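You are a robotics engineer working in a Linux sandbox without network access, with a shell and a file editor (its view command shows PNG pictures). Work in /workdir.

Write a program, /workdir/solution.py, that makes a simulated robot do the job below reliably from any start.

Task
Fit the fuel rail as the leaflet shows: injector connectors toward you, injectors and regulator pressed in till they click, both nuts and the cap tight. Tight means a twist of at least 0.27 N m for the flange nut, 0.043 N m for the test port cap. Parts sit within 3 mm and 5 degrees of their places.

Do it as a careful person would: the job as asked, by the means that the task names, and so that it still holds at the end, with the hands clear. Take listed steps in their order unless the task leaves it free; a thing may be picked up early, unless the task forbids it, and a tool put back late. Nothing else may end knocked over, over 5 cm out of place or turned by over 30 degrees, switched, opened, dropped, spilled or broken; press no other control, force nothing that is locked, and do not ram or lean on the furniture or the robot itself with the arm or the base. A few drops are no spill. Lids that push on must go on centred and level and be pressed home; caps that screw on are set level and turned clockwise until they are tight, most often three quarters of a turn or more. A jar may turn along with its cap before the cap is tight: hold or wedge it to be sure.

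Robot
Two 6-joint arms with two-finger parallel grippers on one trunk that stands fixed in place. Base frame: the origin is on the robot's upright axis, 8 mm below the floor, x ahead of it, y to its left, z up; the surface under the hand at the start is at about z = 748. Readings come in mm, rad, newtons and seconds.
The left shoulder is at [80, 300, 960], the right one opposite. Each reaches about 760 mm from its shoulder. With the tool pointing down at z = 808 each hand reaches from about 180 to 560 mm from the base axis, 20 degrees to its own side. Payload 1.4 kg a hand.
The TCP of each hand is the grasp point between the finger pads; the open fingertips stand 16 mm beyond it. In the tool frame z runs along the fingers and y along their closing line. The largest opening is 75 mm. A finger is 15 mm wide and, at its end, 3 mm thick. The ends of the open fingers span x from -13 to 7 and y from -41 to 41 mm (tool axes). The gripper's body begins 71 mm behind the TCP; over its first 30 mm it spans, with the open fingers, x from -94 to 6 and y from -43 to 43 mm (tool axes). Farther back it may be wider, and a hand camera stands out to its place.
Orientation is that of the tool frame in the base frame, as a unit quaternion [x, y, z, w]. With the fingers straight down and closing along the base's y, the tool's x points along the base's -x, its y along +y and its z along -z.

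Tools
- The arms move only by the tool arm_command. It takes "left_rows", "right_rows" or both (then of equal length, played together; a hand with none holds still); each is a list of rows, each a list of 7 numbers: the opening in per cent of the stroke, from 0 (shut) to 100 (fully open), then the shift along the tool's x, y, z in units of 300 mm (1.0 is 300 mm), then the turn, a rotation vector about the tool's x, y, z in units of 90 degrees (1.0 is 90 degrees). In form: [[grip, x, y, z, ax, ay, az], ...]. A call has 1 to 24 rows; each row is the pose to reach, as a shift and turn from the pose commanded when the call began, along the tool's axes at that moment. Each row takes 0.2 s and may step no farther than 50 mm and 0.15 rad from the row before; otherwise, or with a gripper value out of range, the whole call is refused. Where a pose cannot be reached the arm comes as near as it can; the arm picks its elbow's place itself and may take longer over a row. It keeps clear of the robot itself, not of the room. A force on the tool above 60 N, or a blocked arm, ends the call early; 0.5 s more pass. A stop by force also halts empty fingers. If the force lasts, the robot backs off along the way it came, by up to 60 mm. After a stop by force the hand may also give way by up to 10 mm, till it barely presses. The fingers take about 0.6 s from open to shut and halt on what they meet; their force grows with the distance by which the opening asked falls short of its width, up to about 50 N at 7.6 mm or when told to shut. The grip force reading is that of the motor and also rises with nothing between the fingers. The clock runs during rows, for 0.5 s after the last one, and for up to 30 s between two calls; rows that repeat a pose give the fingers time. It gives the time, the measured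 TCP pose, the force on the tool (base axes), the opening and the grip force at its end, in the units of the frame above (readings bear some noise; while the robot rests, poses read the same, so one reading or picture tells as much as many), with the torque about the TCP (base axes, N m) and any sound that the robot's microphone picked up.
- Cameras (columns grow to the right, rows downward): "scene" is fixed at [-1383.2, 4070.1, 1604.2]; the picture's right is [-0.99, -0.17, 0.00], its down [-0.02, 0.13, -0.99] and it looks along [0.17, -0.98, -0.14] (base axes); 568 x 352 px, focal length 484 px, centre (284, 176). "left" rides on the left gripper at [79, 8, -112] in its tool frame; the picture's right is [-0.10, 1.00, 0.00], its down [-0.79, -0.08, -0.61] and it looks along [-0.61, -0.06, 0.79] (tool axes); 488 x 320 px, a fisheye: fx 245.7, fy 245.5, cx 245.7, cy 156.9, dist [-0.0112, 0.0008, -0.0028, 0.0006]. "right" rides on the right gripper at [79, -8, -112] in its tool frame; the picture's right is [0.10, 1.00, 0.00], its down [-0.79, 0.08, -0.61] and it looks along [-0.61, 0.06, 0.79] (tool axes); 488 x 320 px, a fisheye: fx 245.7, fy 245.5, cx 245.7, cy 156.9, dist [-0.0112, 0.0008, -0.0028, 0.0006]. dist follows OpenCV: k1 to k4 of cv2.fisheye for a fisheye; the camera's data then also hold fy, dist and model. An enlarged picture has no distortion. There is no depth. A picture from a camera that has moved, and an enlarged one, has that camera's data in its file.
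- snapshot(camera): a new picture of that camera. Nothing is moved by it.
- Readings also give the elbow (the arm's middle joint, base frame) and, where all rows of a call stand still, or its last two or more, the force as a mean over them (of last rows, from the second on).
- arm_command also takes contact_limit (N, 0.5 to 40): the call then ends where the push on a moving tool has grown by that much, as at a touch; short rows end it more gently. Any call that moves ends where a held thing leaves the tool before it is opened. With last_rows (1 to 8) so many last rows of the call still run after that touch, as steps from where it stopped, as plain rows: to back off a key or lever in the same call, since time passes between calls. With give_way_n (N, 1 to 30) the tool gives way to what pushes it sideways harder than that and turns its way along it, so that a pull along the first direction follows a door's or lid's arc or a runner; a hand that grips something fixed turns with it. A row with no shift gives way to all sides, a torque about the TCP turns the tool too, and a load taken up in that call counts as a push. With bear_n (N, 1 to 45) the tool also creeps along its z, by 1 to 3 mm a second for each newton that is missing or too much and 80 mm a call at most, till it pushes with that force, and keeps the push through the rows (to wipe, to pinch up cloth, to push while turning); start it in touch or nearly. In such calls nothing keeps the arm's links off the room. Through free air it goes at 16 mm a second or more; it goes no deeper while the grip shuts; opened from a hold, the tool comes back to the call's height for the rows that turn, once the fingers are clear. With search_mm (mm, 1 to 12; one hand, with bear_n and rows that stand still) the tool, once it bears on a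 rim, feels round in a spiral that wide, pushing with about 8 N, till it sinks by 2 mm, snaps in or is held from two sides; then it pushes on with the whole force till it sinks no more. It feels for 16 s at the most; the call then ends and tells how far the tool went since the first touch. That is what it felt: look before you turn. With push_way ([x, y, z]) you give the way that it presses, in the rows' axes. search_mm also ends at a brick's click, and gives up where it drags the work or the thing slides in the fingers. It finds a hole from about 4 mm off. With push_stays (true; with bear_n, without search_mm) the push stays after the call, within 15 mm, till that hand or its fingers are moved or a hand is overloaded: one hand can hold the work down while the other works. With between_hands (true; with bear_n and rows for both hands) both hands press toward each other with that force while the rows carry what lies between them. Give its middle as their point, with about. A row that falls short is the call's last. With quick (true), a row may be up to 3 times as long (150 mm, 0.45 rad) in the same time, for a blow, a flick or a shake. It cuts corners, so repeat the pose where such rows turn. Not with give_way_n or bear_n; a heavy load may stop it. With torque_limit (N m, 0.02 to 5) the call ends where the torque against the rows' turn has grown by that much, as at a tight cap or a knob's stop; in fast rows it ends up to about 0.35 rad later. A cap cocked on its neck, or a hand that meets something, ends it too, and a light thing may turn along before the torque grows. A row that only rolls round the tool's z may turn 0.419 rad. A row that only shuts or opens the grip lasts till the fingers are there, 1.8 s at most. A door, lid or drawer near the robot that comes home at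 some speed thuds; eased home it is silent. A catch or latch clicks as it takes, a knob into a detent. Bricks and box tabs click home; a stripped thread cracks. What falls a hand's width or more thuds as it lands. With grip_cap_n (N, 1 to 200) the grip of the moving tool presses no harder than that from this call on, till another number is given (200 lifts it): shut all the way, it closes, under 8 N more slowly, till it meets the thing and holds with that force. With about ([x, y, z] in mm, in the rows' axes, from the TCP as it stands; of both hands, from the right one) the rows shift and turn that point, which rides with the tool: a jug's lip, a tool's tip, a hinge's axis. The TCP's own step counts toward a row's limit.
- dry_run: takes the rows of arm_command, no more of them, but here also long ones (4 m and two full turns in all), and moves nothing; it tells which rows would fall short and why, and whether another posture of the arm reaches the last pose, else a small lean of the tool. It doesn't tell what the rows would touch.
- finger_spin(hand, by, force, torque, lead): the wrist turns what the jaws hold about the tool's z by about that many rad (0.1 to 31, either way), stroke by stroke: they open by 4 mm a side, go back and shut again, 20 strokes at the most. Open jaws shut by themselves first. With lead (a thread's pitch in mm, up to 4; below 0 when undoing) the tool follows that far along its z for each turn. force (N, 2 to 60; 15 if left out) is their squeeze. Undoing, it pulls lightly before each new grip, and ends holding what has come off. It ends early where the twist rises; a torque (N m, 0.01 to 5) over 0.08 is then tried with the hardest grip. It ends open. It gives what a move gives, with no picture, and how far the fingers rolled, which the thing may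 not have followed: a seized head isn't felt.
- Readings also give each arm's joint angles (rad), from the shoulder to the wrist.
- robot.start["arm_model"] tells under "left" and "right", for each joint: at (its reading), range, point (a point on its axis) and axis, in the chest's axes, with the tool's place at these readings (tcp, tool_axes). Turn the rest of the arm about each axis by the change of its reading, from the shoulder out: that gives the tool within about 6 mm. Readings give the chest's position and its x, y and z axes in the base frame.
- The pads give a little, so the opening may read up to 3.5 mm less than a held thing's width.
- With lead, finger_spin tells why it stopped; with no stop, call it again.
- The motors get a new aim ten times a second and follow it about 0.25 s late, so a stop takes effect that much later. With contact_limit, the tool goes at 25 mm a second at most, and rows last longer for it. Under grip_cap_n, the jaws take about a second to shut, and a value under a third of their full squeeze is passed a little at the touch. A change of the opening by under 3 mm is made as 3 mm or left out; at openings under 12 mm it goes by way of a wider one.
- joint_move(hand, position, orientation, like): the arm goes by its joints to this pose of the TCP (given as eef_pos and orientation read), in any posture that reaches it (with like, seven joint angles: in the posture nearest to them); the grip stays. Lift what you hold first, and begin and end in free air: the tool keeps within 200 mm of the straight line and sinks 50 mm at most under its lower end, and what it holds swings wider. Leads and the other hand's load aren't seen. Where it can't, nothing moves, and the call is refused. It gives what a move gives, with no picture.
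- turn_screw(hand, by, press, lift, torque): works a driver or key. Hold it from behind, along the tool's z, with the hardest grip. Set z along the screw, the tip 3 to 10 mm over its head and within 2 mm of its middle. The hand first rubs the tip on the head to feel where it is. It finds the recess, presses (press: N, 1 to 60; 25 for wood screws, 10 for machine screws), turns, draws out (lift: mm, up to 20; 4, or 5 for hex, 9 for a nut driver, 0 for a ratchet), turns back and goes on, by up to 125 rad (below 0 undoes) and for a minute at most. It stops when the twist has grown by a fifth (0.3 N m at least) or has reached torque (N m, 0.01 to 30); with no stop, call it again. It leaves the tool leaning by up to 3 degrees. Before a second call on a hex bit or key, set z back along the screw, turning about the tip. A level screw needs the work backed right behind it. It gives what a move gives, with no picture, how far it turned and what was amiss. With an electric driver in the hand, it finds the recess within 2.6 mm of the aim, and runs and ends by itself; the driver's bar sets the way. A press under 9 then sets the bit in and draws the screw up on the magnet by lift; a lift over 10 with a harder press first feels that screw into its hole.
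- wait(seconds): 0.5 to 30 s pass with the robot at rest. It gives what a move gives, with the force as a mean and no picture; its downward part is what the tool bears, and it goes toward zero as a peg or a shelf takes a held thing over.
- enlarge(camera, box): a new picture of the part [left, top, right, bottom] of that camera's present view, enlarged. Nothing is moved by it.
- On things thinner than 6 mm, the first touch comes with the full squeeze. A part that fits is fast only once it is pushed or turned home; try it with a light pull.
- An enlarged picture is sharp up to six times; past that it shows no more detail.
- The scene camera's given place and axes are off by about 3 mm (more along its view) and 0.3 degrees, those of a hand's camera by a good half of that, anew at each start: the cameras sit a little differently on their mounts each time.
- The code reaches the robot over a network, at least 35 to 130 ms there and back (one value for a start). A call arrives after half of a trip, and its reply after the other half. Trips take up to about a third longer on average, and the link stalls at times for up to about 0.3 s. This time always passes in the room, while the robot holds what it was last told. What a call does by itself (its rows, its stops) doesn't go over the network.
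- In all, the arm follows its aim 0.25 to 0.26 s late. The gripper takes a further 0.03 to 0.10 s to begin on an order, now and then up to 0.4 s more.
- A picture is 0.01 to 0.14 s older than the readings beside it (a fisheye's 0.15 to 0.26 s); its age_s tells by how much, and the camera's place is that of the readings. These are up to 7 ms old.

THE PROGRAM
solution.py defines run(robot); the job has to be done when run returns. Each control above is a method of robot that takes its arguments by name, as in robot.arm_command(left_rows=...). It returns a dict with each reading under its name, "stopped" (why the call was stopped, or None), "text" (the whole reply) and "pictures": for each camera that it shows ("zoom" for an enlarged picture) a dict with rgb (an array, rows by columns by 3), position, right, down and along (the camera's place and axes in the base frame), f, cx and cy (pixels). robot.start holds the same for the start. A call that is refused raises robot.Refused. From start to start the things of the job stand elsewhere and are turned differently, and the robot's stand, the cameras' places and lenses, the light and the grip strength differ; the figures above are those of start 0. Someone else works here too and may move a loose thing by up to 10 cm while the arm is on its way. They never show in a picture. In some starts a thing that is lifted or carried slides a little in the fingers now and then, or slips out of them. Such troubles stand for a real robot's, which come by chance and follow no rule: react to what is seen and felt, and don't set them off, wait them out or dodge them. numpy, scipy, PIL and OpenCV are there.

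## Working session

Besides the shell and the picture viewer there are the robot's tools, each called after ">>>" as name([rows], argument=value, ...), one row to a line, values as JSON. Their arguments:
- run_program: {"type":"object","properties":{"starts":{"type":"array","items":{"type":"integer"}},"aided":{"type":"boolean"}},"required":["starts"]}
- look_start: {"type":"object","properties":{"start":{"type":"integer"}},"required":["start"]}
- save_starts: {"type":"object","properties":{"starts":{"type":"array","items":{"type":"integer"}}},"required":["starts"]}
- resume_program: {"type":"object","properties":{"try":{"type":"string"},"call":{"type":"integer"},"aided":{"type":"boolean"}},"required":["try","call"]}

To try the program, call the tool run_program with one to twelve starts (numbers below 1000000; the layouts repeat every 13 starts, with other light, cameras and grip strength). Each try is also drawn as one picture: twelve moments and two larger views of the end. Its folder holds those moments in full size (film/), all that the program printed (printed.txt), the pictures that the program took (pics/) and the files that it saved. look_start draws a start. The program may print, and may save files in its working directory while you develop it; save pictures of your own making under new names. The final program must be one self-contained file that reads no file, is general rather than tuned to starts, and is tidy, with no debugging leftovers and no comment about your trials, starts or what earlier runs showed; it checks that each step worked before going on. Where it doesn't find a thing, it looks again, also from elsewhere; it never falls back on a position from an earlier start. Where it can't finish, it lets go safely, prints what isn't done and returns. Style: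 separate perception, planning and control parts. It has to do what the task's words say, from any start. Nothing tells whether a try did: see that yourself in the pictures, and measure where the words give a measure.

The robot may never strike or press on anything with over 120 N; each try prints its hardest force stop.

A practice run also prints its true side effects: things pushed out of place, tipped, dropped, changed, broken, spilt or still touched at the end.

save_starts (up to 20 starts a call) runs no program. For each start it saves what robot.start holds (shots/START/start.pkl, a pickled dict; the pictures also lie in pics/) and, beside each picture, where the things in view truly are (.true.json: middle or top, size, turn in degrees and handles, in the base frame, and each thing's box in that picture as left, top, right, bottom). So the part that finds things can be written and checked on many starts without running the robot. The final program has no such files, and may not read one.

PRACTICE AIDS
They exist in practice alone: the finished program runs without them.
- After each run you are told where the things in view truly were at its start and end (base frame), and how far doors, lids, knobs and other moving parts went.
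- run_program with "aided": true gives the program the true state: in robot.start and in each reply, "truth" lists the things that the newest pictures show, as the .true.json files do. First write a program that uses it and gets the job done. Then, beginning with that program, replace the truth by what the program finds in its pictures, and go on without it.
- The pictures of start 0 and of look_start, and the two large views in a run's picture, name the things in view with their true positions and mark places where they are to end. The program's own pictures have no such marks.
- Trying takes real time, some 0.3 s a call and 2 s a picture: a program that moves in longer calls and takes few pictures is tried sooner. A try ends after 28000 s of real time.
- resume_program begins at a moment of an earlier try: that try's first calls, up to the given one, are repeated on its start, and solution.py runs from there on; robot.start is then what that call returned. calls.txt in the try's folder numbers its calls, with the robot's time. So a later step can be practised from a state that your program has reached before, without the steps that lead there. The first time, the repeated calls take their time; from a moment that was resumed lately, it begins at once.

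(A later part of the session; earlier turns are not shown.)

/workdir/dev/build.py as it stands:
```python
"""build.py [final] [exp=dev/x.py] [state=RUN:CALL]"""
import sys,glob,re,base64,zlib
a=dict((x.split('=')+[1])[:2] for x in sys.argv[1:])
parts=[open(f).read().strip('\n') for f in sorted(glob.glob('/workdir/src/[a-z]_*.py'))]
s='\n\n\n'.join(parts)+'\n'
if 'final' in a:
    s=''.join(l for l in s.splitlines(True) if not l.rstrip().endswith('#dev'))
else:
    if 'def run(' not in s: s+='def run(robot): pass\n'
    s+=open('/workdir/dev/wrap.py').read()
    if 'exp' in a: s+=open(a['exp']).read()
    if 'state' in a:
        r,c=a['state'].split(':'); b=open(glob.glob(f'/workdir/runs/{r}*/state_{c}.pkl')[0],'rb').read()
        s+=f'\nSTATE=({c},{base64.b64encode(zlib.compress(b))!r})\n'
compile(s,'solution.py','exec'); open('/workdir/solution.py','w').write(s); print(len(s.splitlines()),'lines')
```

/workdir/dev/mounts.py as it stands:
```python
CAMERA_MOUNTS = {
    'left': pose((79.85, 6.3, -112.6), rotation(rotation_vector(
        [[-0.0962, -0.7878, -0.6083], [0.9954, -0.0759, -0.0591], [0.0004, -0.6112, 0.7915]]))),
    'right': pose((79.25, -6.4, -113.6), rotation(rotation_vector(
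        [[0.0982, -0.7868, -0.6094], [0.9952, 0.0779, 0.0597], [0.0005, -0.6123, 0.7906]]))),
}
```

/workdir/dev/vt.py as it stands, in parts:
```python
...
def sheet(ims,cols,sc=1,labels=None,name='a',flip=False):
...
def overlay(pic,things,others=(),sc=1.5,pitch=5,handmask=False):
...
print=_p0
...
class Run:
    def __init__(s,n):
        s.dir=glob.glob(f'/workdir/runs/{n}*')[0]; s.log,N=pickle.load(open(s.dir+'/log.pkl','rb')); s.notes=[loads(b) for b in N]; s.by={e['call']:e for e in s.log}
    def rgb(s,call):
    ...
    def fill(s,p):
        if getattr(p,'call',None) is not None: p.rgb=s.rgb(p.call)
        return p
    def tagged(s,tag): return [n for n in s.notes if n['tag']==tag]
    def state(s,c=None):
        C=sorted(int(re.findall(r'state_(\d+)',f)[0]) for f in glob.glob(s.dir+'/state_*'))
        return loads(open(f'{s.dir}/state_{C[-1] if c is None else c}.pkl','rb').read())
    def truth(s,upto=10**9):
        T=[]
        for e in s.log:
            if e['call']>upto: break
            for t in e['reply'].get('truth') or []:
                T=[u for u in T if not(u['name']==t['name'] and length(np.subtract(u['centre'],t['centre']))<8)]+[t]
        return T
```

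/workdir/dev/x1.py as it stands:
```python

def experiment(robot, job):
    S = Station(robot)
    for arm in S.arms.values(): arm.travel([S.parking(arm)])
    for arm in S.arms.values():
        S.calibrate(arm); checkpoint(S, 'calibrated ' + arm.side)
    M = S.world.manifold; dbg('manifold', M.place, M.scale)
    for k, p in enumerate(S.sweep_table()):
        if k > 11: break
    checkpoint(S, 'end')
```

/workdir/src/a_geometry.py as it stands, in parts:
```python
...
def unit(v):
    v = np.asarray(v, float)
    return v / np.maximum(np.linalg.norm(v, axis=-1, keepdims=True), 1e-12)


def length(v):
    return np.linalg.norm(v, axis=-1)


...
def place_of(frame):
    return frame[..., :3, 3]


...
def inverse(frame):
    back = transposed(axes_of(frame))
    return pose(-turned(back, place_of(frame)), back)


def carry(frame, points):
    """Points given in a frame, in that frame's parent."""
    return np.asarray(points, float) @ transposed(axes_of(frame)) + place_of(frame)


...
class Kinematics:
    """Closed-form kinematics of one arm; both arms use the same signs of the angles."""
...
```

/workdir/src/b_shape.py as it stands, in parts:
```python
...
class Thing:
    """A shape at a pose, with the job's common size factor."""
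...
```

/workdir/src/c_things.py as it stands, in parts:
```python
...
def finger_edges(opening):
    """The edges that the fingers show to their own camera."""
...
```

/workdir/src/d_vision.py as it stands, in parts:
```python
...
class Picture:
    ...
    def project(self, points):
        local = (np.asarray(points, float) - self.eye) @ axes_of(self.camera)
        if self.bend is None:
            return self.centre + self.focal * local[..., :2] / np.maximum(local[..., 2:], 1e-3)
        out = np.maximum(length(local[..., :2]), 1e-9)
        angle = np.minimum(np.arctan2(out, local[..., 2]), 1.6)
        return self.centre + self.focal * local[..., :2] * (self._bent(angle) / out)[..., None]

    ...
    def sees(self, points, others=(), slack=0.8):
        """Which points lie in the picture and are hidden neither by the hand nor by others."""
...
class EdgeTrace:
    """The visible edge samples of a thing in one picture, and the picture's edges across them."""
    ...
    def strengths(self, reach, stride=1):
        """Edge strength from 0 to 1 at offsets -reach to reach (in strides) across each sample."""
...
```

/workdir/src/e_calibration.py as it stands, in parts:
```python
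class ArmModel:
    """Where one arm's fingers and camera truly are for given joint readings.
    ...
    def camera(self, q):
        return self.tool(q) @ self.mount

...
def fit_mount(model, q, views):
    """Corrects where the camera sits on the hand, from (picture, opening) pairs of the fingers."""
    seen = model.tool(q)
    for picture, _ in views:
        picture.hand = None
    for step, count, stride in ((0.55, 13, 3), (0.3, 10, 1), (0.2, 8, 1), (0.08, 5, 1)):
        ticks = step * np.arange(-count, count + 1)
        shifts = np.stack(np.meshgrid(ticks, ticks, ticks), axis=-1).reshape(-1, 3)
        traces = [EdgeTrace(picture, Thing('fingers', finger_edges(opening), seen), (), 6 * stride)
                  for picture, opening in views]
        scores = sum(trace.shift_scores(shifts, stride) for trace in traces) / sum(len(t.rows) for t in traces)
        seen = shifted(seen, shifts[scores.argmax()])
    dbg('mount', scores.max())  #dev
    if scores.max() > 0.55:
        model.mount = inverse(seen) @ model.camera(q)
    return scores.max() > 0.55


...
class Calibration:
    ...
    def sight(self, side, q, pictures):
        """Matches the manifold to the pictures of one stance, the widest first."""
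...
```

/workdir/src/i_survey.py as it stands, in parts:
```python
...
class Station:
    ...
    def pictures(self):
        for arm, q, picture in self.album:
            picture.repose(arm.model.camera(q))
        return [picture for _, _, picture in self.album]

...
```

```bash
cd /workdir && cat > dev/t.py <<'E'
exec(open('/workdir/dev/vt.py').read())
ims=[]
for n in ('020_start0','020_start1'):
    R=Run(n)
    for m in R.tagged('mount'):
        print(n,m['side'],m['match'],place_of(m['mount']))
        for p,o in m['views']:
            R.fill(p)
            tool=p.camera@inverse(m['mount'])
            th=Thing('f',finger_edges(o),tool)
            tr=EdgeTrace(p,th,(),6); print(o,tr.strengths(3).mean(0))
            ims.append(overlay(p,[th],sc=.9))
sheet(ims,3,.75)
E
python3 dev/t.py; grep -h mount runs/020*/dbg.txt
```

```text
020_start0 left True [  82.77    6.71 -114.03]
14.0 [0.44 0.45 0.52 0.54 0.47 0.45 0.43]
39.9 [0.41 0.49 0.63 0.62 0.55 0.45 0.35]
74.9 [0.34 0.46 0.71 0.8  0.76 0.57 0.42]
020_start0 right True [  77.43   -9.7  -111.04]
14.3 [0.6  0.58 0.58 0.52 0.43 0.3  0.25]
40.2 [0.57 0.73 0.7  0.58 0.44 0.33 0.26]
74.9 [0.46 0.62 0.77 0.69 0.54 0.43 0.35]
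020_start1 left True [  79.54    6.09 -111.44]
14.5 [0.2  0.25 0.32 0.38 0.45 0.51 0.52]
40.3 [0.22 0.27 0.37 0.47 0.52 0.54 0.51]
75.1 [0.31 0.34 0.39 0.48 0.52 0.58 0.55]
020_start1 right True [  77.4    -7.57 -108.47]
13.9 [0.55 0.73 0.85 0.88 0.81 0.63 0.41]
40.0 [0.43 0.7  0.87 0.91 0.86 0.61 0.35]
74.8 [0.38 0.65 0.83 0.88 0.81 0.58 0.37]
[9] mount 0.7377271
[42] mount 0.75183624
[9] mount 0.5579711
[43] mount 0.73050904
```

View /workdir/pics/a.png

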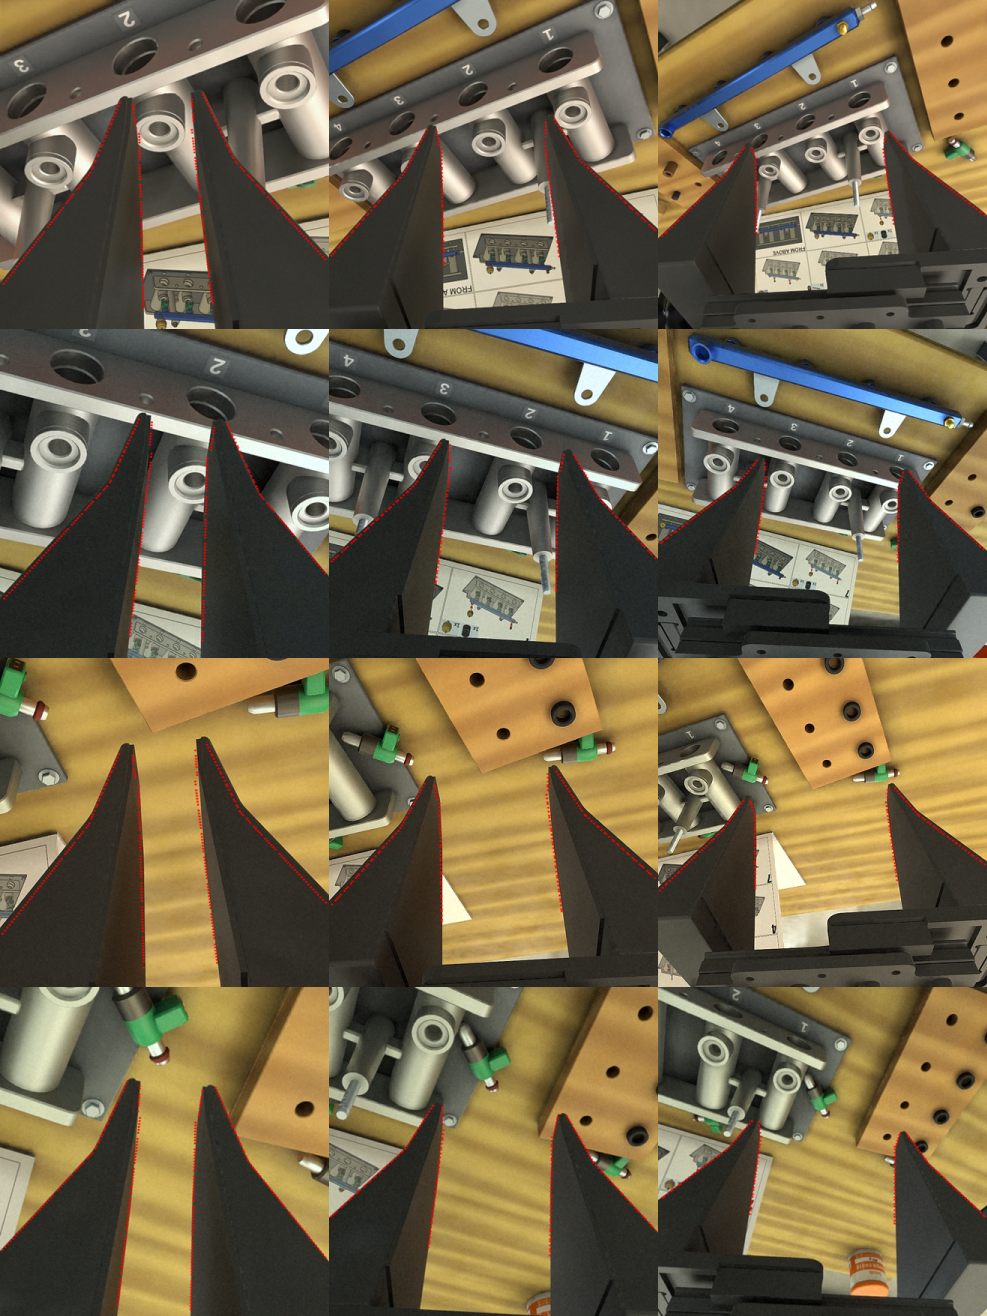

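```bash
cd /workdir && python3 - <<'E'
import re
s=open('src/e_calibration.py').read()
s=s.replace("""        picture.hand = None
""","""        picture.hand, picture.camera = None, model.camera(q)
""")
open('src/e_calibration.py','w').write(s)
E
cat > dev/t.py <<'E'
exec(open('/workdir/dev/vt.py').read())
ims=[]
for n in ('020_start0','020_start1'):
    R=Run(n)
    for m in R.tagged('mount'):
        print([place_of(p.camera) for p,o in m['views']])
        for p,o in m['views']: R.fill(p)
        mod=ArmModel(Kinematics(m['side']),m['q'],CAMERA_MOUNTS[m['side']])
        fit_mount(mod,m['q'],m['views']); print(place_of(mod.mount),place_of(m['mount']))
E
python3 dev/t.py
```

```text
[array([ 256.87,  126.2 , 1125.15]), array([ 256.99,  125.9 , 1125.48]), array([ 256.55,  126.22, 1124.89])]
mount 0.8200467
[  82.29    6.6  -115.04] [  82.77    6.71 -114.03]
[array([ 258.24, -127.85, 1126.39]), array([ 257.76, -127.5 , 1125.92]), array([ 257.92, -127.8 , 1126.02])]
mount 0.82376856
[  77.42   -9.39 -111.72] [  77.43   -9.7  -111.04]
[array([ 256.35,  127.92, 1125.46]), array([ 255.7 ,  128.84, 1125.02]), array([ 255.95,  127.94, 1125.26])]
mount 0.8969897
[  78.69    5.91 -113.8 ] [  79.54    6.09 -111.44]
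[array([ 257.48, -128.07, 1125.88]), array([ 258.34, -127.56, 1126.84]), array([ 257.37, -127.82, 1125.85])]
mount 0.8920574
[  77.13   -7.25 -107.85] [  77.4    -7.57 -108.47]
```

```bash
cd /workdir && python3 dev/build.py exp=dev/x1.py
```

```text
1625 lines
```

>>> run_program(starts=[2,3,4,5,6,7,8,9,10,11,12], aided=true)

```text
start 2: the program ran to its end; ended at 244 s after 110 calls; force stops 0; side effects: none; picture: runs/021_start2/film.png
truly, at the start (base frame, mm): injector seal middle [534.0, 359.0, 763.0], turned -77.0 degrees; injector seal middle [589.0, 372.0, 763.0], turned -77.0 degrees; injector seal middle [643.0, 384.0, 763.0], turned -77.0 degrees; injector seal middle [698.0, 396.0, 763.0], turned -77.0 degrees; fuel rail middle [373.0, 100.0, 755.0], turned -91.0 degrees; rail spacer middle [360.0, -251.0, 764.0], turned -93.0 degrees; rail spacer middle [416.0, -254.0, 764.0], turned -93.0 degrees; green injector middle [461.0, 378.0, 743.0], turned 166.0 degrees; green injector middle [578.0, 91.0, 775.0], turned 177.0 degrees; flange nut middle [357.0, -311.0, 756.0], turned -93.0 degrees; flange nut middle [413.0, -314.0, 756.0], turned -93.0 degrees; pressure regulator middle [495.0, -159.0, 758.0], turned 164.0 degrees; test port cap middle [473.0, -317.0, 760.0], turned -93.0 degrees; rail parts block middle [442.0, -286.0, 747.0], turned -93.0 degrees; nut driver middle [417.0, -436.0, 802.0], turned -93.0 degrees
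truly, at the end (base frame, mm): injector seal middle [698.0, 396.0, 763.0], turned -77.0 degrees; fuel rail middle [373.0, 100.0, 755.0], turned -91.0 degrees; rail spacer middle [360.0, -251.0, 764.0], turned -93.0 degrees; rail spacer middle [416.0, -254.0, 764.0], turned -93.0 degrees; green injector middle [461.0, 378.0, 743.0], turned 166.0 degrees; green injector middle [578.0, 91.0, 775.0], turned 177.0 degrees; green injector middle [576.0, 193.0, 746.0], turned 133.0 degrees; green injector middle [638.0, -39.0, 746.0], turned 3.0 degrees; flange nut middle [357.0, -311.0, 756.0], turned -93.0 degrees; flange nut middle [413.0, -314.0, 756.0], turned -93.0 degrees; pressure regulator middle [495.0, -159.0, 758.0], turned 164.0 degrees; test port cap middle [473.0, -317.0, 760.0], turned -93.0 degrees; nut driver middle [417.0, -436.0, 802.0], turned -93.0 degrees; nut driver stand middle [417.0, -436.0, 749.0], turned -93.0 degrees; rail parts block middle [442.0, -286.0, 747.0], turned -93.0 degrees; injector block middle [623.0, 346.0, 746.0], turned -77.0 degrees

start 3: the program ran to its end; ended at 218 s after 97 calls; force stops 0; side effects: none; picture: runs/021_start3/film.png
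truly, at the start (base frame, mm): injector seal middle [431.0, 234.0, 763.0], turned -67.0 degrees; injector seal middle [486.0, 257.0, 763.0], turned -67.0 degrees; injector seal middle [541.0, 281.0, 763.0], turned -67.0 degrees; injector seal middle [596.0, 304.0, 763.0], turned -67.0 degrees; fuel rail middle [395.0, -80.0, 754.0], turned -95.0 degrees; rail spacer middle [345.0, -320.0, 764.0], turned -91.0 degrees; rail spacer middle [404.0, -322.0, 764.0], turned -91.0 degrees; green injector middle [570.0, 87.0, 750.0], turned -110.0 degrees; green injector middle [667.0, 280.0, 741.0], turned -154.0 degrees; green injector middle [288.0, 256.0, 741.0], turned 179.0 degrees; green injector middle [512.0, 333.0, 741.0], turned -10.0 degrees; flange nut middle [343.0, -384.0, 755.0], turned -91.0 degrees; flange nut middle [403.0, -385.0, 755.0], turned -91.0 degrees; pressure regulator middle [469.0, -327.0, 767.0], turned -91.0 degrees; test port cap middle [468.0, -387.0, 759.0], turned -91.0 degrees; rail parts block middle [433.0, -354.0, 745.0], turned -91.0 degrees
truly, at the end (base frame, mm): fuel rail middle [395.0, -80.0, 754.0], turned -95.0 degrees; rail spacer middle [345.0, -320.0, 764.0], turned -91.0 degrees; rail spacer middle [404.0, -322.0, 764.0], turned -91.0 degrees; green injector middle [570.0, 87.0, 750.0], turned -110.0 degrees; green injector middle [667.0, 280.0, 741.0], turned -154.0 degrees; green injector middle [288.0, 256.0, 741.0], turned 179.0 degrees; flange nut middle [343.0, -384.0, 755.0], turned -91.0 degrees; flange nut middle [403.0, -385.0, 755.0], turned -91.0 degrees; pressure regulator middle [469.0, -327.0, 767.0], turned -91.0 degrees; test port cap middle [468.0, -387.0, 759.0], turned -91.0 degrees; nut driver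 middle [465.0, -521.0, 804.0], turned -88.0 degrees; rail parts block middle [433.0, -354.0, 745.0], turned -91.0 degrees; nut driver stand middle [465.0, -521.0, 748.0], turned -88.0 degrees

start 4: the program ran to its end; ended at 222 s after 103 calls; force stops 0; side effects: none; picture: runs/021_start4/film.png
truly, at the start (base frame, mm): injector seal middle [388.0, 308.0, 780.0], turned -90.0 degrees; injector seal middle [452.0, 308.0, 780.0], turned -90.0 degrees; injector seal middle [516.0, 309.0, 780.0], turned -90.0 degrees; injector seal middle [581.0, 309.0, 780.0], turned -90.0 degrees; fuel rail middle [409.0, -25.0, 770.0], turned -91.0 degrees; rail spacer middle [393.0, -276.0, 780.0], turned -90.0 degrees; rail spacer middle [457.0, -275.0, 780.0], turned -90.0 degrees; green injector middle [317.0, 205.0, 756.0], turned 159.0 degrees; green injector middle [670.0, 118.0, 759.0], turned 10.0 degrees; green injector middle [486.0, 405.0, 756.0], turned -40.0 degrees; flange nut middle [394.0, -344.0, 771.0], turned -90.0 degrees; flange nut middle [458.0, -343.0, 771.0], turned -90.0 degrees; pressure regulator middle [580.0, -206.0, 774.0], turned -41.0 degrees; test port cap middle [527.0, -343.0, 775.0], turned -90.0 degrees; rail parts block middle [489.0, -309.0, 760.0], turned -90.0 degrees; nut driver middle [462.0, -475.0, 823.0], turned -104.0 degrees
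truly, at the end (base frame, mm): injector seal middle [388.0, 308.0, 780.0], turned -90.0 degrees; injector seal middle [452.0, 308.0, 780.0], turned -90.0 degrees; injector seal middle [516.0, 309.0, 780.0], turned -90.0 degrees; injector seal middle [581.0, 309.0, 780.0], turned -90.0 degrees; fuel rail middle [409.0, -25.0, 770.0], turned -91.0 degrees; rail spacer middle [393.0, -276.0, 780.0], turned -90.0 degrees; rail spacer middle [457.0, -275.0, 780.0], turned -90.0 degrees; green injector middle [317.0, 205.0, 756.0], turned 159.0 degrees; green injector middle [670.0, 118.0, 759.0], turned 10.0 degrees; green injector middle [486.0, 405.0, 756.0], turned -40.0 degrees; green injector middle [659.0, -16.0, 762.0], turned -4.0 degrees; flange nut middle [394.0, -344.0, 771.0], turned -90.0 degrees; flange nut middle [458.0, -343.0, 771.0], turned -90.0 degrees; pressure regulator middle [580.0, -206.0, 774.0], turned -41.0 degrees; test port cap middle [527.0, -343.0, 775.0], turned -90.0 degrees; nut driver middle [462.0, -475.0, 823.0], turned -104.0 degrees

start 5: the program ran to its end; ended at 197 s after 97 calls; force stops 0; side effects: none; picture: runs/021_start5/film.png
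truly, at the start (base frame, mm): injector seal middle [417.0, 251.0, 761.0], turned -79.0 degrees; injector seal middle [472.0, 262.0, 761.0], turned -79.0 degrees; injector seal middle [527.0, 272.0, 761.0], turned -79.0 degrees; injector seal middle [582.0, 283.0, 761.0], turned -79.0 degrees; fuel rail middle [459.0, -45.0, 753.0], turned 91.0 degrees; rail spacer middle [502.0, -302.0, 762.0], turned -92.0 degrees; rail spacer middle [558.0, -304.0, 762.0], turned -92.0 degrees; green injector middle [375.0, -55.0, 741.0], turned -60.0 degrees; green injector middle [699.0, 284.0, 741.0], turned -1.0 degrees; green injector middle [448.0, 344.0, 741.0], turned -49.0 degrees; flange nut middle [499.0, -361.0, 754.0], turned -92.0 degrees; flange nut middle [555.0, -364.0, 754.0], turned -92.0 degrees; pressure regulator middle [616.0, -257.0, 748.0], turned -105.0 degrees; test port cap middle [616.0, -366.0, 758.0], turned -92.0 degrees; nut driver middle [513.0, -484.0, 800.0], turned -79.0 degrees; nut driver stand middle [513.0, -484.0, 747.0], turned -79.0 degrees
truly, at the end (base frame, mm): injector seal middle [527.0, 272.0, 761.0], turned -79.0 degrees; injector seal middle [582.0, 283.0, 761.0], turned -79.0 degrees; fuel rail middle [459.0, -45.0, 753.0], turned 91.0 degrees; rail spacer middle [502.0, -302.0, 762.0], turned -92.0 degrees; rail spacer middle [558.0, -304.0, 762.0], turned -92.0 degrees; green injector middle [375.0, -55.0, 741.0], turned -60.0 degrees; green injector middle [699.0, 284.0, 741.0], turned -1.0 degrees; green injector middle [448.0, 344.0, 741.0], turned -49.0 degrees; flange nut middle [499.0, -361.0, 754.0], turned -92.0 degrees; flange nut middle [555.0, -364.0, 754.0], turned -92.0 degrees; pressure regulator middle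 [616.0, -257.0, 748.0], turned -105.0 degrees; nut driver middle [513.0, -484.0, 800.0], turned -79.0 degrees; nut driver stand middle [513.0, -484.0, 747.0], turned -79.0 degrees; injector block middle [505.0, 235.0, 744.0], turned -79.0 degrees; rail parts block middle [584.0, -335.0, 745.0], turned -92.0 degrees

start 6: the program ran to its end; ended at 190 s after 94 calls; force stops 0; side effects: none; picture: runs/021_start6/film.png
truly, at the start (base frame, mm): injector seal middle [431.0, 266.0, 778.0], turned -93.0 degrees; injector seal middle [488.0, 263.0, 778.0], turned -93.0 degrees; injector seal middle [545.0, 259.0, 778.0], turned -93.0 degrees; fuel rail middle [352.0, -77.0, 769.0], turned -94.0 degrees; rail spacer middle [446.0, -305.0, 778.0], turned -100.0 degrees; rail spacer middle [502.0, -315.0, 778.0], turned -100.0 degrees; green injector middle [453.0, 45.0, 758.0], turned -149.0 degrees; green injector middle [513.0, 134.0, 757.0], turned -127.0 degrees; green injector middle [525.0, 344.0, 757.0], turned 71.0 degrees; flange nut middle [435.0, -365.0, 770.0], turned -100.0 degrees; flange nut middle [491.0, -375.0, 770.0], turned -100.0 degrees; pressure regulator middle [686.0, -133.0, 765.0], turned -23.0 degrees; test port cap middle [552.0, -385.0, 774.0], turned -100.0 degrees; injector block middle [514.0, 228.0, 760.0], turned -93.0 degrees; rail parts block middle [524.0, -350.0, 761.0], turned -100.0 degrees
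truly, at the end (base frame, mm): injector seal middle [602.0, 256.0, 778.0], turned -93.0 degrees; fuel rail middle [352.0, -77.0, 769.0], turned -94.0 degrees; rail spacer middle [446.0, -305.0, 778.0], turned -100.0 degrees; rail spacer middle [502.0, -315.0, 778.0], turned -100.0 degrees; green injector middle [669.0, 187.0, 757.0], turned 91.0 degrees; green injector middle [453.0, 45.0, 758.0], turned -149.0 degrees; green injector middle [513.0, 134.0, 757.0], turned -127.0 degrees; flange nut middle [435.0, -365.0, 770.0], turned -100.0 degrees; flange nut middle [491.0, -375.0, 770.0], turned -100.0 degrees; pressure regulator middle [817.0, 178.0, 765.0], turned 89.0 degrees; test port cap middle [552.0, -385.0, 774.0], turned -100.0 degrees; nut driver middle [466.0, -514.0, 817.0], turned -130.0 degrees; nut driver stand middle [466.0, -514.0, 764.0], turned -130.0 degrees; rail parts block middle [524.0, -350.0, 761.0], turned -100.0 degrees; injector block middle [514.0, 228.0, 760.0], turned -93.0 degrees

start 7: the program ran to its end; ended at 224 s after 102 calls; force stops 0; side effects: none; picture: runs/021_start7/film.png
truly, at the start (base frame, mm): injector seal middle [378.0, 291.0, 772.0], turned -85.0 degrees; injector seal middle [437.0, 296.0, 772.0], turned -85.0 degrees; injector seal middle [496.0, 302.0, 772.0], turned -85.0 degrees; injector seal middle [555.0, 307.0, 772.0], turned -85.0 degrees; fuel rail middle [414.0, -12.0, 763.0], turned -80.0 degrees; rail spacer middle [407.0, -294.0, 772.0], turned -82.0 degrees; rail spacer middle [466.0, -285.0, 772.0], turned -82.0 degrees; green injector middle [522.0, 186.0, 750.0], turned 94.0 degrees; green injector middle [661.0, 174.0, 750.0], turned -101.0 degrees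; green injector middle [491.0, 364.0, 750.0], turned -150.0 degrees; green injector middle [381.0, 384.0, 750.0], turned 116.0 degrees; flange nut middle [416.0, -356.0, 764.0], turned -82.0 degrees; flange nut middle [475.0, -348.0, 764.0], turned -82.0 degrees; pressure regulator middle [685.0, -111.0, 758.0], turned 45.0 degrees; test port cap middle [538.0, -339.0, 768.0], turned -82.0 degrees; nut driver middle [548.0, -473.0, 812.0], turned -88.0 degrees
truly, at the end (base frame, mm): injector seal middle [378.0, 291.0, 772.0], turned -85.0 degrees; injector seal middle [437.0, 296.0, 772.0], turned -85.0 degrees; injector seal middle [496.0, 302.0, 772.0], turned -85.0 degrees; injector seal middle [555.0, 307.0, 772.0], turned -85.0 degrees; fuel rail middle [414.0, -12.0, 763.0], turned -80.0 degrees; rail spacer middle [407.0, -294.0, 772.0], turned -82.0 degrees; rail spacer middle [466.0, -285.0, 772.0], turned -82.0 degrees; green injector middle [522.0, 186.0, 750.0], turned 94.0 degrees; green injector middle [661.0, 174.0, 750.0], turned -101.0 degrees; green injector middle [491.0, 364.0, 750.0], turned -150.0 degrees; green injector middle [381.0, 384.0, 750.0], turned 116.0 degrees; flange nut middle [416.0, -356.0, 764.0], turned -82.0 degrees; flange nut middle [475.0, -348.0, 764.0], turned -82.0 degrees; pressure regulator middle [685.0, -111.0, 758.0], turned 45.0 degrees; test port cap middle [538.0, -339.0, 768.0], turned -82.0 degrees; nut driver middle [548.0, -473.0, 812.0], turned -88.0 degrees

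start 8: the program ran to its end; ended at 212 s after 100 calls; force stops 0; side effects: none; picture: runs/021_start8/film.png
truly, at the start (base frame, mm): injector seal middle [392.0, 172.0, 771.0], turned -92.0 degrees; injector seal middle [449.0, 171.0, 771.0], turned -92.0 degrees; injector seal middle [506.0, 169.0, 771.0], turned -92.0 degrees; injector seal middle [563.0, 168.0, 771.0], turned -92.0 degrees; fuel rail middle [374.0, -123.0, 762.0], turned -100.0 degrees; rail spacer middle [349.0, -365.0, 771.0], turned -93.0 degrees; rail spacer middle [406.0, -368.0, 771.0], turned -93.0 degrees; green injector middle [603.0, 47.0, 751.0], turned 68.0 degrees; green injector middle [434.0, 256.0, 750.0], turned 165.0 degrees; green injector middle [638.0, 229.0, 750.0], turned 110.0 degrees; flange nut middle [346.0, -426.0, 763.0], turned -93.0 degrees; flange nut middle [403.0, -428.0, 763.0], turned -93.0 degrees; pressure regulator middle [467.0, -374.0, 774.0], turned -93.0 degrees; test port cap middle [465.0, -431.0, 767.0], turned -93.0 degrees; rail parts block middle [433.0, -399.0, 754.0], turned -93.0 degrees; injector block middle [476.0, 137.0, 753.0], turned -92.0 degrees
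truly, at the end (base frame, mm): injector seal middle [563.0, 168.0, 771.0], turned -92.0 degrees; fuel rail middle [374.0, -123.0, 762.0], turned -100.0 degrees; rail spacer middle [349.0, -365.0, 771.0], turned -93.0 degrees; rail spacer middle [406.0, -368.0, 771.0], turned -93.0 degrees; green injector middle [603.0, 47.0, 751.0], turned 68.0 degrees; green injector middle [434.0, 256.0, 750.0], turned 165.0 degrees; green injector middle [633.0, -162.0, 753.0], turned -13.0 degrees; green injector middle [638.0, 229.0, 750.0], turned 110.0 degrees; flange nut middle [346.0, -426.0, 763.0], turned -93.0 degrees; flange nut middle [403.0, -428.0, 763.0], turned -93.0 degrees; pressure regulator middle [467.0, -374.0, 774.0], turned -93.0 degrees; test port cap middle [465.0, -431.0, 767.0], turned -93.0 degrees; rail parts block middle [433.0, -399.0, 754.0], turned -93.0 degrees; nut driver middle [594.0, -583.0, 810.0], turned -79.0 degrees; injector block middle [476.0, 137.0, 753.0], turned -92.0 degrees; nut driver stand middle [594.0, -583.0, 757.0], turned -79.0 degrees

start 9: the program ran to its end; ended at 201 s after 96 calls; force stops 0; side effects: none; picture: runs/021_start9/film.png
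truly, at the start (base frame, mm): injector seal middle [334.0, 389.0, 765.0], turned -104.0 degrees; injector seal middle [389.0, 375.0, 765.0], turned -104.0 degrees; injector seal middle [444.0, 361.0, 765.0], turned -104.0 degrees; injector seal middle [499.0, 348.0, 765.0], turned -104.0 degrees; fuel rail middle [358.0, 47.0, 757.0], turned -83.0 degrees; rail spacer middle [445.0, -245.0, 766.0], turned -84.0 degrees; rail spacer middle [501.0, -240.0, 766.0], turned -84.0 degrees; green injector middle [289.0, 457.0, 744.0], turned -169.0 degrees; green injector middle [618.0, 209.0, 744.0], turned -28.0 degrees; green injector middle [481.0, 238.0, 745.0], turned 84.0 degrees; green injector middle [354.0, 498.0, 744.0], turned 124.0 degrees; flange nut middle [451.0, -305.0, 758.0], turned -84.0 degrees; flange nut middle [507.0, -300.0, 758.0], turned -84.0 degrees; pressure regulator middle [565.0, -168.0, 752.0], turned -54.0 degrees; test port cap middle [568.0, -294.0, 761.0], turned -84.0 degrees; nut driver middle [463.0, -421.0, 804.0], turned -109.0 degrees
truly, at the end (base frame, mm): injector seal middle [334.0, 389.0, 765.0], turned -104.0 degrees; injector seal middle [389.0, 375.0, 765.0], turned -104.0 degrees; fuel rail middle [358.0, 47.0, 757.0], turned -83.0 degrees; rail spacer middle [445.0, -245.0, 766.0], turned -84.0 degrees; rail spacer middle [501.0, -240.0, 766.0], turned -84.0 degrees; green injector middle [289.0, 457.0, 744.0], turned -169.0 degrees; green injector middle [481.0, 238.0, 745.0], turned 84.0 degrees; green injector middle [354.0, 498.0, 744.0], turned 124.0 degrees; pressure regulator middle [565.0, -168.0, 752.0], turned -54.0 degrees; test port cap middle [568.0, -294.0, 761.0], turned -84.0 degrees; nut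 driver middle [463.0, -421.0, 804.0], turned -109.0 degrees; nut driver stand middle [463.0, -421.0, 751.0], turned -109.0 degrees; injector block middle [408.0, 336.0, 748.0], turned -104.0 degrees; rail parts block middle [532.0, -267.0, 748.0], turned -84.0 degrees

start 10: the program ran to its end; ended at 220 s after 98 calls; force stops 0; side effects: none; picture: runs/021_start10/film.png
truly, at the start (base frame, mm): injector seal middle [372.0, 353.0, 765.0], turned -92.0 degrees; injector seal middle [436.0, 351.0, 765.0], turned -92.0 degrees; injector seal middle [500.0, 350.0, 765.0], turned -92.0 degrees; injector seal middle [564.0, 348.0, 765.0], turned -92.0 degrees; fuel rail middle [378.0, -21.0, 756.0], turned -89.0 degrees; rail spacer middle [372.0, -288.0, 766.0], turned -85.0 degrees; rail spacer middle [436.0, -282.0, 766.0], turned -85.0 degrees; green injector middle [431.0, 68.0, 748.0], turned -176.0 degrees; green injector middle [649.0, 144.0, 744.0], turned 17.0 degrees; green injector middle [289.0, 254.0, 742.0], turned 150.0 degrees; green injector middle [490.0, 211.0, 742.0], turned 61.0 degrees; flange nut middle [379.0, -356.0, 757.0], turned -85.0 degrees; flange nut middle [442.0, -350.0, 757.0], turned -85.0 degrees; pressure regulator middle [444.0, -74.0, 759.0], turned 90.0 degrees; test port cap middle [512.0, -344.0, 761.0], turned -85.0 degrees; injector block middle [467.0, 313.0, 745.0], turned -92.0 degrees
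truly, at the end (base frame, mm): injector seal middle [372.0, 353.0, 765.0], turned -92.0 degrees; injector seal middle [436.0, 351.0, 765.0], turned -92.0 degrees; injector seal middle [500.0, 350.0, 765.0], turned -92.0 degrees; fuel rail middle [378.0, -21.0, 756.0], turned -89.0 degrees; rail spacer middle [372.0, -288.0, 766.0], turned -85.0 degrees; rail spacer middle [436.0, -282.0, 766.0], turned -85.0 degrees; green injector middle [431.0, 68.0, 748.0], turned -176.0 degrees; green injector middle [649.0, 144.0, 744.0], turned 17.0 degrees; green injector middle [490.0, 211.0, 742.0], turned 61.0 degrees; flange nut middle [379.0, -356.0, 757.0], turned -85.0 degrees; flange nut middle [442.0, -350.0, 757.0], turned -85.0 degrees; pressure regulator middle [444.0, -74.0, 759.0], turned 90.0 degrees; test port cap middle [512.0, -344.0, 761.0], turned -85.0 degrees; nut driver middle [526.0, -487.0, 809.0], turned -92.0 degrees; rail parts block middle [471.0, -313.0, 746.0], turned -85.0 degrees; nut driver stand middle [526.0, -487.0, 749.0], turned -92.0 degrees

start 11: the program ran to its end; ended at 210 s after 100 calls; force stops 0; side effects: none; picture: runs/021_start11/film.png
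truly, at the start (base frame, mm): injector seal middle [364.0, 364.0, 773.0], turned -89.0 degrees; injector seal middle [422.0, 365.0, 773.0], turned -89.0 degrees; injector seal middle [480.0, 366.0, 773.0], turned -89.0 degrees; injector seal middle [539.0, 368.0, 773.0], turned -89.0 degrees; fuel rail middle [409.0, 11.0, 764.0], turned -73.0 degrees; rail spacer middle [444.0, -248.0, 774.0], turned -92.0 degrees; rail spacer middle [502.0, -251.0, 774.0], turned -92.0 degrees; green injector middle [472.0, 254.0, 752.0], turned 59.0 degrees; green injector middle [636.0, 365.0, 752.0], turned -137.0 degrees; green injector middle [649.0, 201.0, 756.0], turned 28.0 degrees; flange nut middle [441.0, -310.0, 765.0], turned -92.0 degrees; flange nut middle [499.0, -313.0, 765.0], turned -92.0 degrees; pressure regulator middle [596.0, -147.0, 768.0], turned 142.0 degrees; test port cap middle [562.0, -315.0, 769.0], turned -92.0 degrees; injector block middle [452.0, 332.0, 755.0], turned -89.0 degrees; nut driver middle [622.0, -448.0, 813.0], turned -58.0 degrees
truly, at the end (base frame, mm): fuel rail middle [409.0, 11.0, 764.0], turned -73.0 degrees; rail spacer middle [444.0, -248.0, 774.0], turned -92.0 degrees; rail spacer middle [502.0, -251.0, 774.0], turned -92.0 degrees; green injector middle [472.0, 254.0, 752.0], turned 59.0 degrees; green injector middle [636.0, 365.0, 752.0], turned -137.0 degrees; green injector middle [579.0, 186.0, 760.0], turned -85.0 degrees; green injector middle [649.0, 201.0, 756.0], turned 28.0 degrees; flange nut middle [441.0, -310.0, 765.0], turned -92.0 degrees; flange nut middle [499.0, -313.0, 765.0], turned -92.0 degrees; pressure regulator middle [596.0, -147.0, 768.0], turned 142.0 degrees; test port cap middle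 [562.0, -315.0, 769.0], turned -92.0 degrees; nut driver middle [622.0, -448.0, 813.0], turned -58.0 degrees; rail parts block middle [530.0, -283.0, 756.0], turned -92.0 degrees; injector block middle [452.0, 332.0, 755.0], turned -89.0 degrees; nut driver stand middle [622.0, -448.0, 759.0], turned -58.0 degrees

start 12: the program ran to its end; ended at 229 s after 107 calls; force stops 0; side effects: none; picture: runs/021_start12/film.png
truly, at the start (base frame, mm): injector seal middle [374.0, 297.0, 768.0], turned -85.0 degrees; injector seal middle [436.0, 303.0, 768.0], turned -85.0 degrees; injector seal middle [499.0, 309.0, 768.0], turned -85.0 degrees; injector seal middle [561.0, 314.0, 768.0], turned -85.0 degrees; fuel rail middle [405.0, -17.0, 759.0], turned -85.0 degrees; rail spacer middle [424.0, -285.0, 769.0], turned -85.0 degrees; rail spacer middle [487.0, -279.0, 769.0], turned -85.0 degrees; green injector middle [315.0, 30.0, 745.0], turned 161.0 degrees; green injector middle [623.0, 377.0, 745.0], turned -113.0 degrees; green injector middle [505.0, 365.0, 745.0], turned -91.0 degrees; green injector middle [427.0, 400.0, 745.0], turned -23.0 degrees; flange nut middle [430.0, -352.0, 760.0], turned -85.0 degrees; flange nut middle [493.0, -346.0, 760.0], turned -85.0 degrees; pressure regulator middle [599.0, -193.0, 762.0], turned -109.0 degrees; test port cap middle [561.0, -340.0, 764.0], turned -85.0 degrees; injector block middle [471.0, 269.0, 749.0], turned -85.0 degrees
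truly, at the end (base frame, mm): injector seal middle [374.0, 297.0, 768.0], turned -85.0 degrees; injector seal middle [436.0, 303.0, 768.0], turned -85.0 degrees; injector seal middle [499.0, 309.0, 768.0], turned -85.0 degrees; injector seal middle [561.0, 314.0, 768.0], turned -85.0 degrees; fuel rail middle [405.0, -17.0, 759.0], turned -85.0 degrees; green injector middle [315.0, 30.0, 745.0], turned 161.0 degrees; green injector middle [623.0, 377.0, 745.0], turned -113.0 degrees; green injector middle [505.0, 365.0, 745.0], turned -91.0 degrees; green injector middle [427.0, 400.0, 745.0], turned -23.0 degrees; flange nut middle [493.0, -346.0, 760.0], turned -85.0 degrees; pressure regulator middle [599.0, -193.0, 762.0], turned -109.0 degrees; nut driver middle [520.0, -462.0, 811.0], turned -105.0 degrees; nut driver stand middle [520.0, -462.0, 752.0], turned -105.0 degrees; rail parts block middle [521.0, -310.0, 749.0], turned -85.0 degrees; injector block middle [471.0, 269.0, 749.0], turned -85.0 degrees
```

```bash
cd /workdir; cat > dev/t.py <<'E'
exec(open('/workdir/dev/vt.py').read())
R=Run('021_start6'); t=0
for e in R.log:
    t=e['reply'].get('t',t)
    for u in e['reply'].get('truth') or []:
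        if 'regul' in u['name']: print(e['call'],t,u['centre'],u['yaw'],u.get('tilt'))
E
python3 dev/t.py | awk 'NR%3==1'; for i in 2 3 4 5 6 7 8 9 10 11 12; do echo $i $(grep -h "mount" runs/021_start$i/dbg.txt | cut -d' ' -f3 | cut -c1-4) F=$(grep -c "sight.*False" runs/021_start$i/dbg.txt) $(grep -h "manifold\|wall\|TEXT" runs/021_start$i/dbg.txt); done
```

```text
0 0.0 [686.0, -133.0, 765.0] -23.0 104
3 9.7 [691.0, -117.0, 765.0] -23.0 104
6 12.7 [693.0, -111.0, 765.0] -23.0 104
9 14.5 [694.0, -108.0, 765.0] -23.0 104
12 23.2 [698.0, -93.0, 765.0] -23.0 104
15 27.1 [700.0, -86.0, 765.0] -23.0 104
18 35.5 [705.0, -72.0, 765.0] -23.0 104
21 40.0 [707.0, -64.0, 765.0] -23.0 104
24 44.9 [710.0, -55.0, 765.0] -23.0 104
27 50.7 [713.0, -45.0, 765.0] -23.0 104
30 52.5 [714.0, -42.0, 765.0] -23.0 104
33 57.8 [717.0, -33.0, 765.0] -23.0 104
36 67.8 [722.0, -15.0, 765.0] -23.0 104
39 69.3 [723.0, -13.0, 765.0] -23.0 104
42 71.1 [724.0, -9.0, 765.0] -23.0 104
45 80.7 [729.0, 7.0, 765.0] -23.0 104
48 85.8 [731.0, 16.0, 765.0] -23.0 104
51 89.5 [733.0, 22.0, 765.0] -23.0 104
54 95.2 [736.0, 32.0, 765.0] -23.0 104
57 98.7 [738.0, 38.0, 765.0] -23.0 104
60 107.5 [743.0, 53.0, 765.0] -23.0 104
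63 110.3 [744.0, 58.0, 765.0] -23.0 104
66 119.7 [722.0, 91.0, 765.0] 89.0 104
69 130.1 [736.0, 104.0, 765.0] 89.0 104
72 133.3 [741.0, 108.0, 765.0] 89.0 104
75 139.5 [749.0, 116.0, 765.0] 89.0 104
78 149.8 [763.0, 128.0, 765.0] 89.0 104
81 156.1 [771.0, 136.0, 765.0] 89.0 104
84 163.2 [781.0, 145.0, 765.0] 89.0 104
87 172.8 [793.0, 157.0, 765.0] 89.0 104
90 183.6 [808.0, 170.0, 765.0] 89.0 104
93 190.2 [817.0, 178.0, 765.0] 89.0 104
2 0.83 0.84 F=0 [70] manifold [507.85 9.26 737.39] 0.8765006311157437 [110] wall 181 cpu 16 calls wall 159
3 0.83 0.85 F=0 [72] manifold [487.15 -80.03 735.88] 0.9278914423437602 [97] wall 165 cpu 15 calls wall 141
4 0.84 0.81 F=0 [68] manifold [519.78 -18.61 747.83] 0.9987359870937467 [103] wall 168 cpu 15 calls wall 150
5 0.80 0.81 F=0 [66] manifold [566.18 -33.22 733.4 ] 0.8740084514352948 [97] wall 163 cpu 15 calls wall 137
6 0.82 0.80 F=0 [65] manifold [517.02 -58.56 753.23] 0.8824257933922877 [94] wall 187 cpu 15 calls wall 167
7 0.85 0.83 F=0 [68] manifold [534.64 -25.23 740.67] 0.9262737650142355 [102] wall 172 cpu 15 calls wall 149
8 0.86 0.86 F=0 [67] manifold [ 505.02 -154.56 742.77] 0.8912576903718857 [100] wall 154 cpu 15 calls wall 135
9 0.83 0.84 F=0 [68] manifold [473.23 35.37 739.07] 0.8773773865914432 [96] wall 160 cpu 16 calls wall 139
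10 0.82 0.79 F=0 [69] manifold [501.48 -23.3 734.93] 0.9960203933032163 [98] wall 169 cpu 16 calls wall 145
11 0.79 0.80 F=0 [67] manifold [528.47 11.08 744.94] 0.9046453054642304 [100] wall 169 cpu 15 calls wall 142
12 0.81 0.79 F=0 [68] manifold [531.59 -20.21 737.87] 0.9760640116796295 [107] wall 171 cpu 15 calls wall 150
```

```bash
cd /workdir && cat >> dev/vt.py <<'E'
def survey(n):
    R=Run(('020' if n<2 else '021')+f'_start{n}/'); S=R.state()
    P=[R.fill(p) for p in S.pictures()]
    return R,S,P
E
sed -i "s#s.dir=glob.glob(f'/workdir/runs/{n}\*')\[0\]#s.dir=glob.glob(f'/workdir/runs/{n}'+('' if n.endswith('/') else '*'))[0]#" dev/vt.py
cat > dev/t.py <<'E'
exec(open('/workdir/dev/vt.py').read())
R,S,P=survey(4); print(len(P))
sheet([p.rgb for p in P[1:16:2]+P[16:24]],4,.62,flip=True)
E
python3 dev/t.py
```

```text
28
```

View /workdir/pics/a.png

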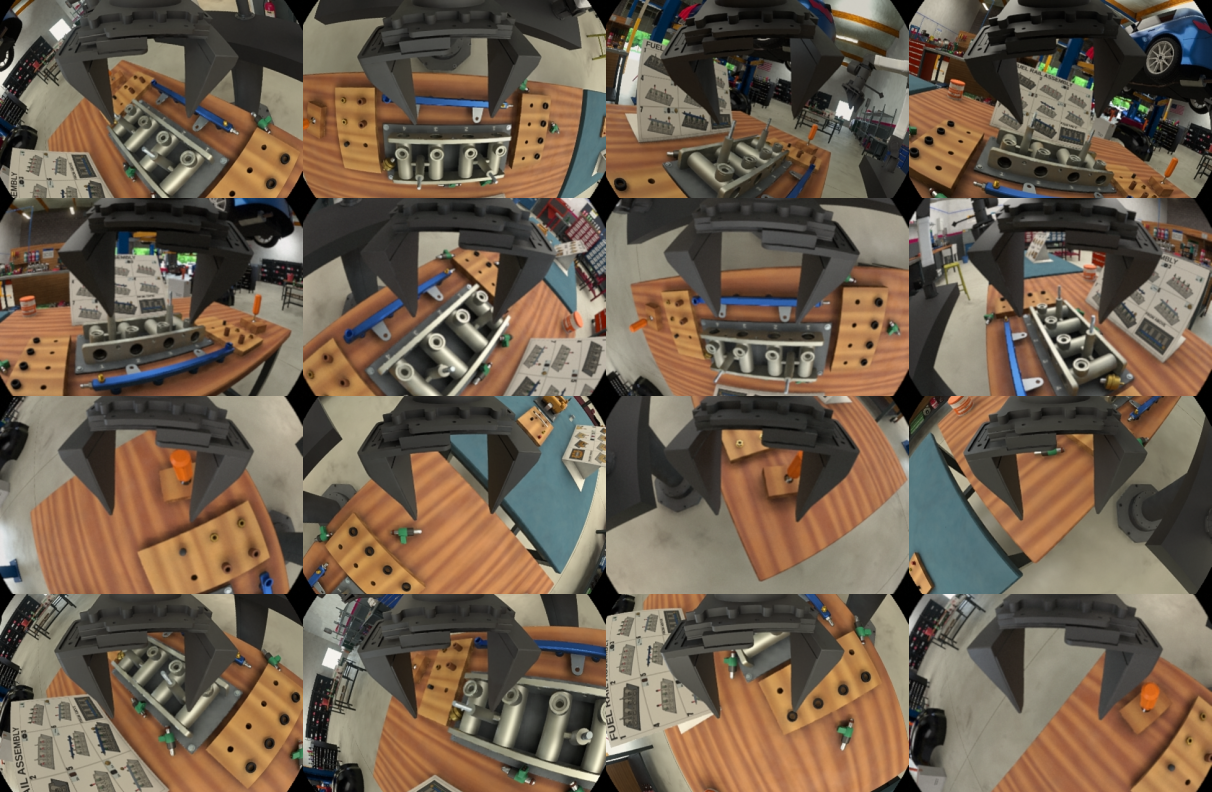

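```bash
cd /workdir && cat > dev/t.py <<'E'
exec(open('/workdir/dev/vt.py').read())
for n in range(13):
    R=Run(('020' if n<2 else '021')+f'_start{n}/'); S=R.state(); M=S.world.manifold; T=R.truth()
    o=[]
    for t in T:
        if t['name'] in('fuel rail','green injector','pressure regulator','leaflet','nut driver','nut driver stand'):
            if t['name']=='pressure regulator' and any(x.startswith('pr') for x in o): continue
            c=carry(inverse(M.frame),t['centre']); o.append('%s(%d,%d,%d t%d)'%(t['name'][:2],*c,t['tilt']) if t['name'][:3]!='nut' and t['name']!='leaflet' else '%s%s'%(t['name'][:2],np.round(t['size']).astype(int).tolist()))
    print(n,'%.2f'%M.scale,' '.join(sorted(o)))
E
python3 dev/t.py
```

```text
0 1.00 fu(-115,7,22 t0) gr(-5,433,8 t90) gr(140,95,17 t101) gr(155,429,8 t90) gr(165,256,8 t90) le[455, 209, 287] nu[31, 27, 139] nu[68, 107, 36] pr(-158,-407,17 t90)
1 0.96 fu(-105,42,21 t0) gr(-183,406,8 t90) gr(134,60,13 t92) gr(24,190,16 t90) gr(92,388,8 t90) le[454, 208, 287] nu[30, 26, 133] nu[66, 103, 35] pr(159,-178,16 t75)
2 0.88 fu(-142,78,17 t0) gr(-80,362,5 t90) gr(134,-36,8 t90) gr(51,189,8 t103) gr(62,87,37 t0) le[452, 207, 285] nu[27, 24, 122] nu[60, 94, 32] pr(2,-168,20 t90)
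3 0.93 fu(-92,1,18 t0) gr(-194,338,5 t90) gr(184,357,5 t90) gr(30,412,5 t90) gr(84,165,14 t91) le[447, 205, 282] nu[29, 25, 129] nu[64, 100, 34] pr(-21,-246,31 t0)
4 1.00 fu(-110,-5,22 t0) gr(-201,225,8 t90) gr(-30,423,8 t90) gr(139,1,14 t90) gr(151,135,11 t74) le[448, 205, 283] nu[31, 27, 139] nu[68, 107, 36] pr(58,-187,26 t90)
5 0.87 fu(-107,-7,19 t0) gr(-101,382,7 t90) gr(-191,-13,7 t90) gr(130,53,7 t90) gr(146,311,7 t90) le[440, 202, 278] nu[27, 23, 121] nu[60, 93, 32] pr(39,-225,14 t75)
6 0.88 fu(-163,-30,15 t0) gr(-18,191,3 t90) gr(-22,402,3 t90) gr(-71,98,4 t96) gr(132,256,3 t90) le[448, 205, 283] nu[28, 24, 124] nu[61, 95, 32] pr(180,-35,11 t104)
7 0.93 fu(-118,23,22 t0) gr(-116,421,9 t90) gr(-8,391,9 t90) gr(143,187,9 t90) gr(6,211,9 t90) le[403, 185, 254] nu[29, 25, 128] nu[63, 99, 34] pr(142,-98,17 t75)
8 0.89 fu(-131,28,19 t0) gr(-81,408,7 t90) gr(123,386,7 t90) gr(128,-4,10 t90) gr(92,203,8 t93) nu[28, 24, 123] nu[61, 95, 32] pr(-32,-220,31 t0)
9 0.88 fu(-113,22,17 t0) gr(-141,437,4 t90) gr(-72,472,4 t90) gr(161,158,4 t90) gr(27,200,5 t84) le[428, 196, 270] nu[27, 24, 122] nu[60, 94, 32] pr(71,-211,12 t90)
10 1.00 fu(-123,6,21 t0) gr(-202,284,7 t90) gr(-3,234,7 t86) gr(-67,93,13 t90) gr(153,162,9 t75) nu[31, 27, 139] nu[68, 107, 36] pr(-59,-48,24 t90)
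11 0.90 fu(-119,8,19 t0) gr(-39,246,7 t90) gr(131,345,7 t90) gr(133,181,11 t90) gr(62,171,15 t90) le[404, 185, 255] nu[28, 24, 126] nu[62, 97, 33] pr(56,-162,23 t90)
12 0.98 fu(-125,14,21 t0) gr(-211,68,7 t90) gr(-67,427,7 t90) gr(125,387,7 t90) gr(7,386,7 t90) le[397, 182, 251] nu[30, 26, 136] nu[67, 105, 36] pr(52,-178,24 t90)
```

```bash
cd /workdir && cat >> dev/vt.py <<'E'
def crop(p,c,half=45,out=120):
    u=p.project(np.array(c,float)); h=half*p.focal[0]/length(c-p.eye)
    A=np.array([[out/2/h,0,out/2-u[0]*out/2/h],[0,out/2/h,out/2-u[1]*out/2/h]])
    return cv2.warpAffine(p.rgb,A,(out,out),flags=cv2.INTER_CUBIC)
E
cat > dev/t.py <<'E'
exec(open('/workdir/dev/vt.py').read())
ims=[]
for n in range(13):
    R,S,P=survey(n); M=S.world.manifold
    c=np.array([t for t in R.truth() if 'regul' in t['name']][0]['centre'])
    if n==6: c=np.array([728,5,765.])
    V=[p for p in P if p.sees(c[None]+[0,0,10],[M])[0]]; V.sort(key=lambda p:length(p.eye-c)*(2-unit(p.eye-c)[2]))
    print(n,len(V),end='; ')
    ims+=[crop(p,c) for p in (V*4)[:4]]
sheet(ims,8)
E
python3 dev/t.py
```

```text
0 12; 1 16; 2 12; 3 12; 4 12; 5 12; 6 14; 7 9; 8 18; 9 14; 10 16; 11 14; 12 8; 
```

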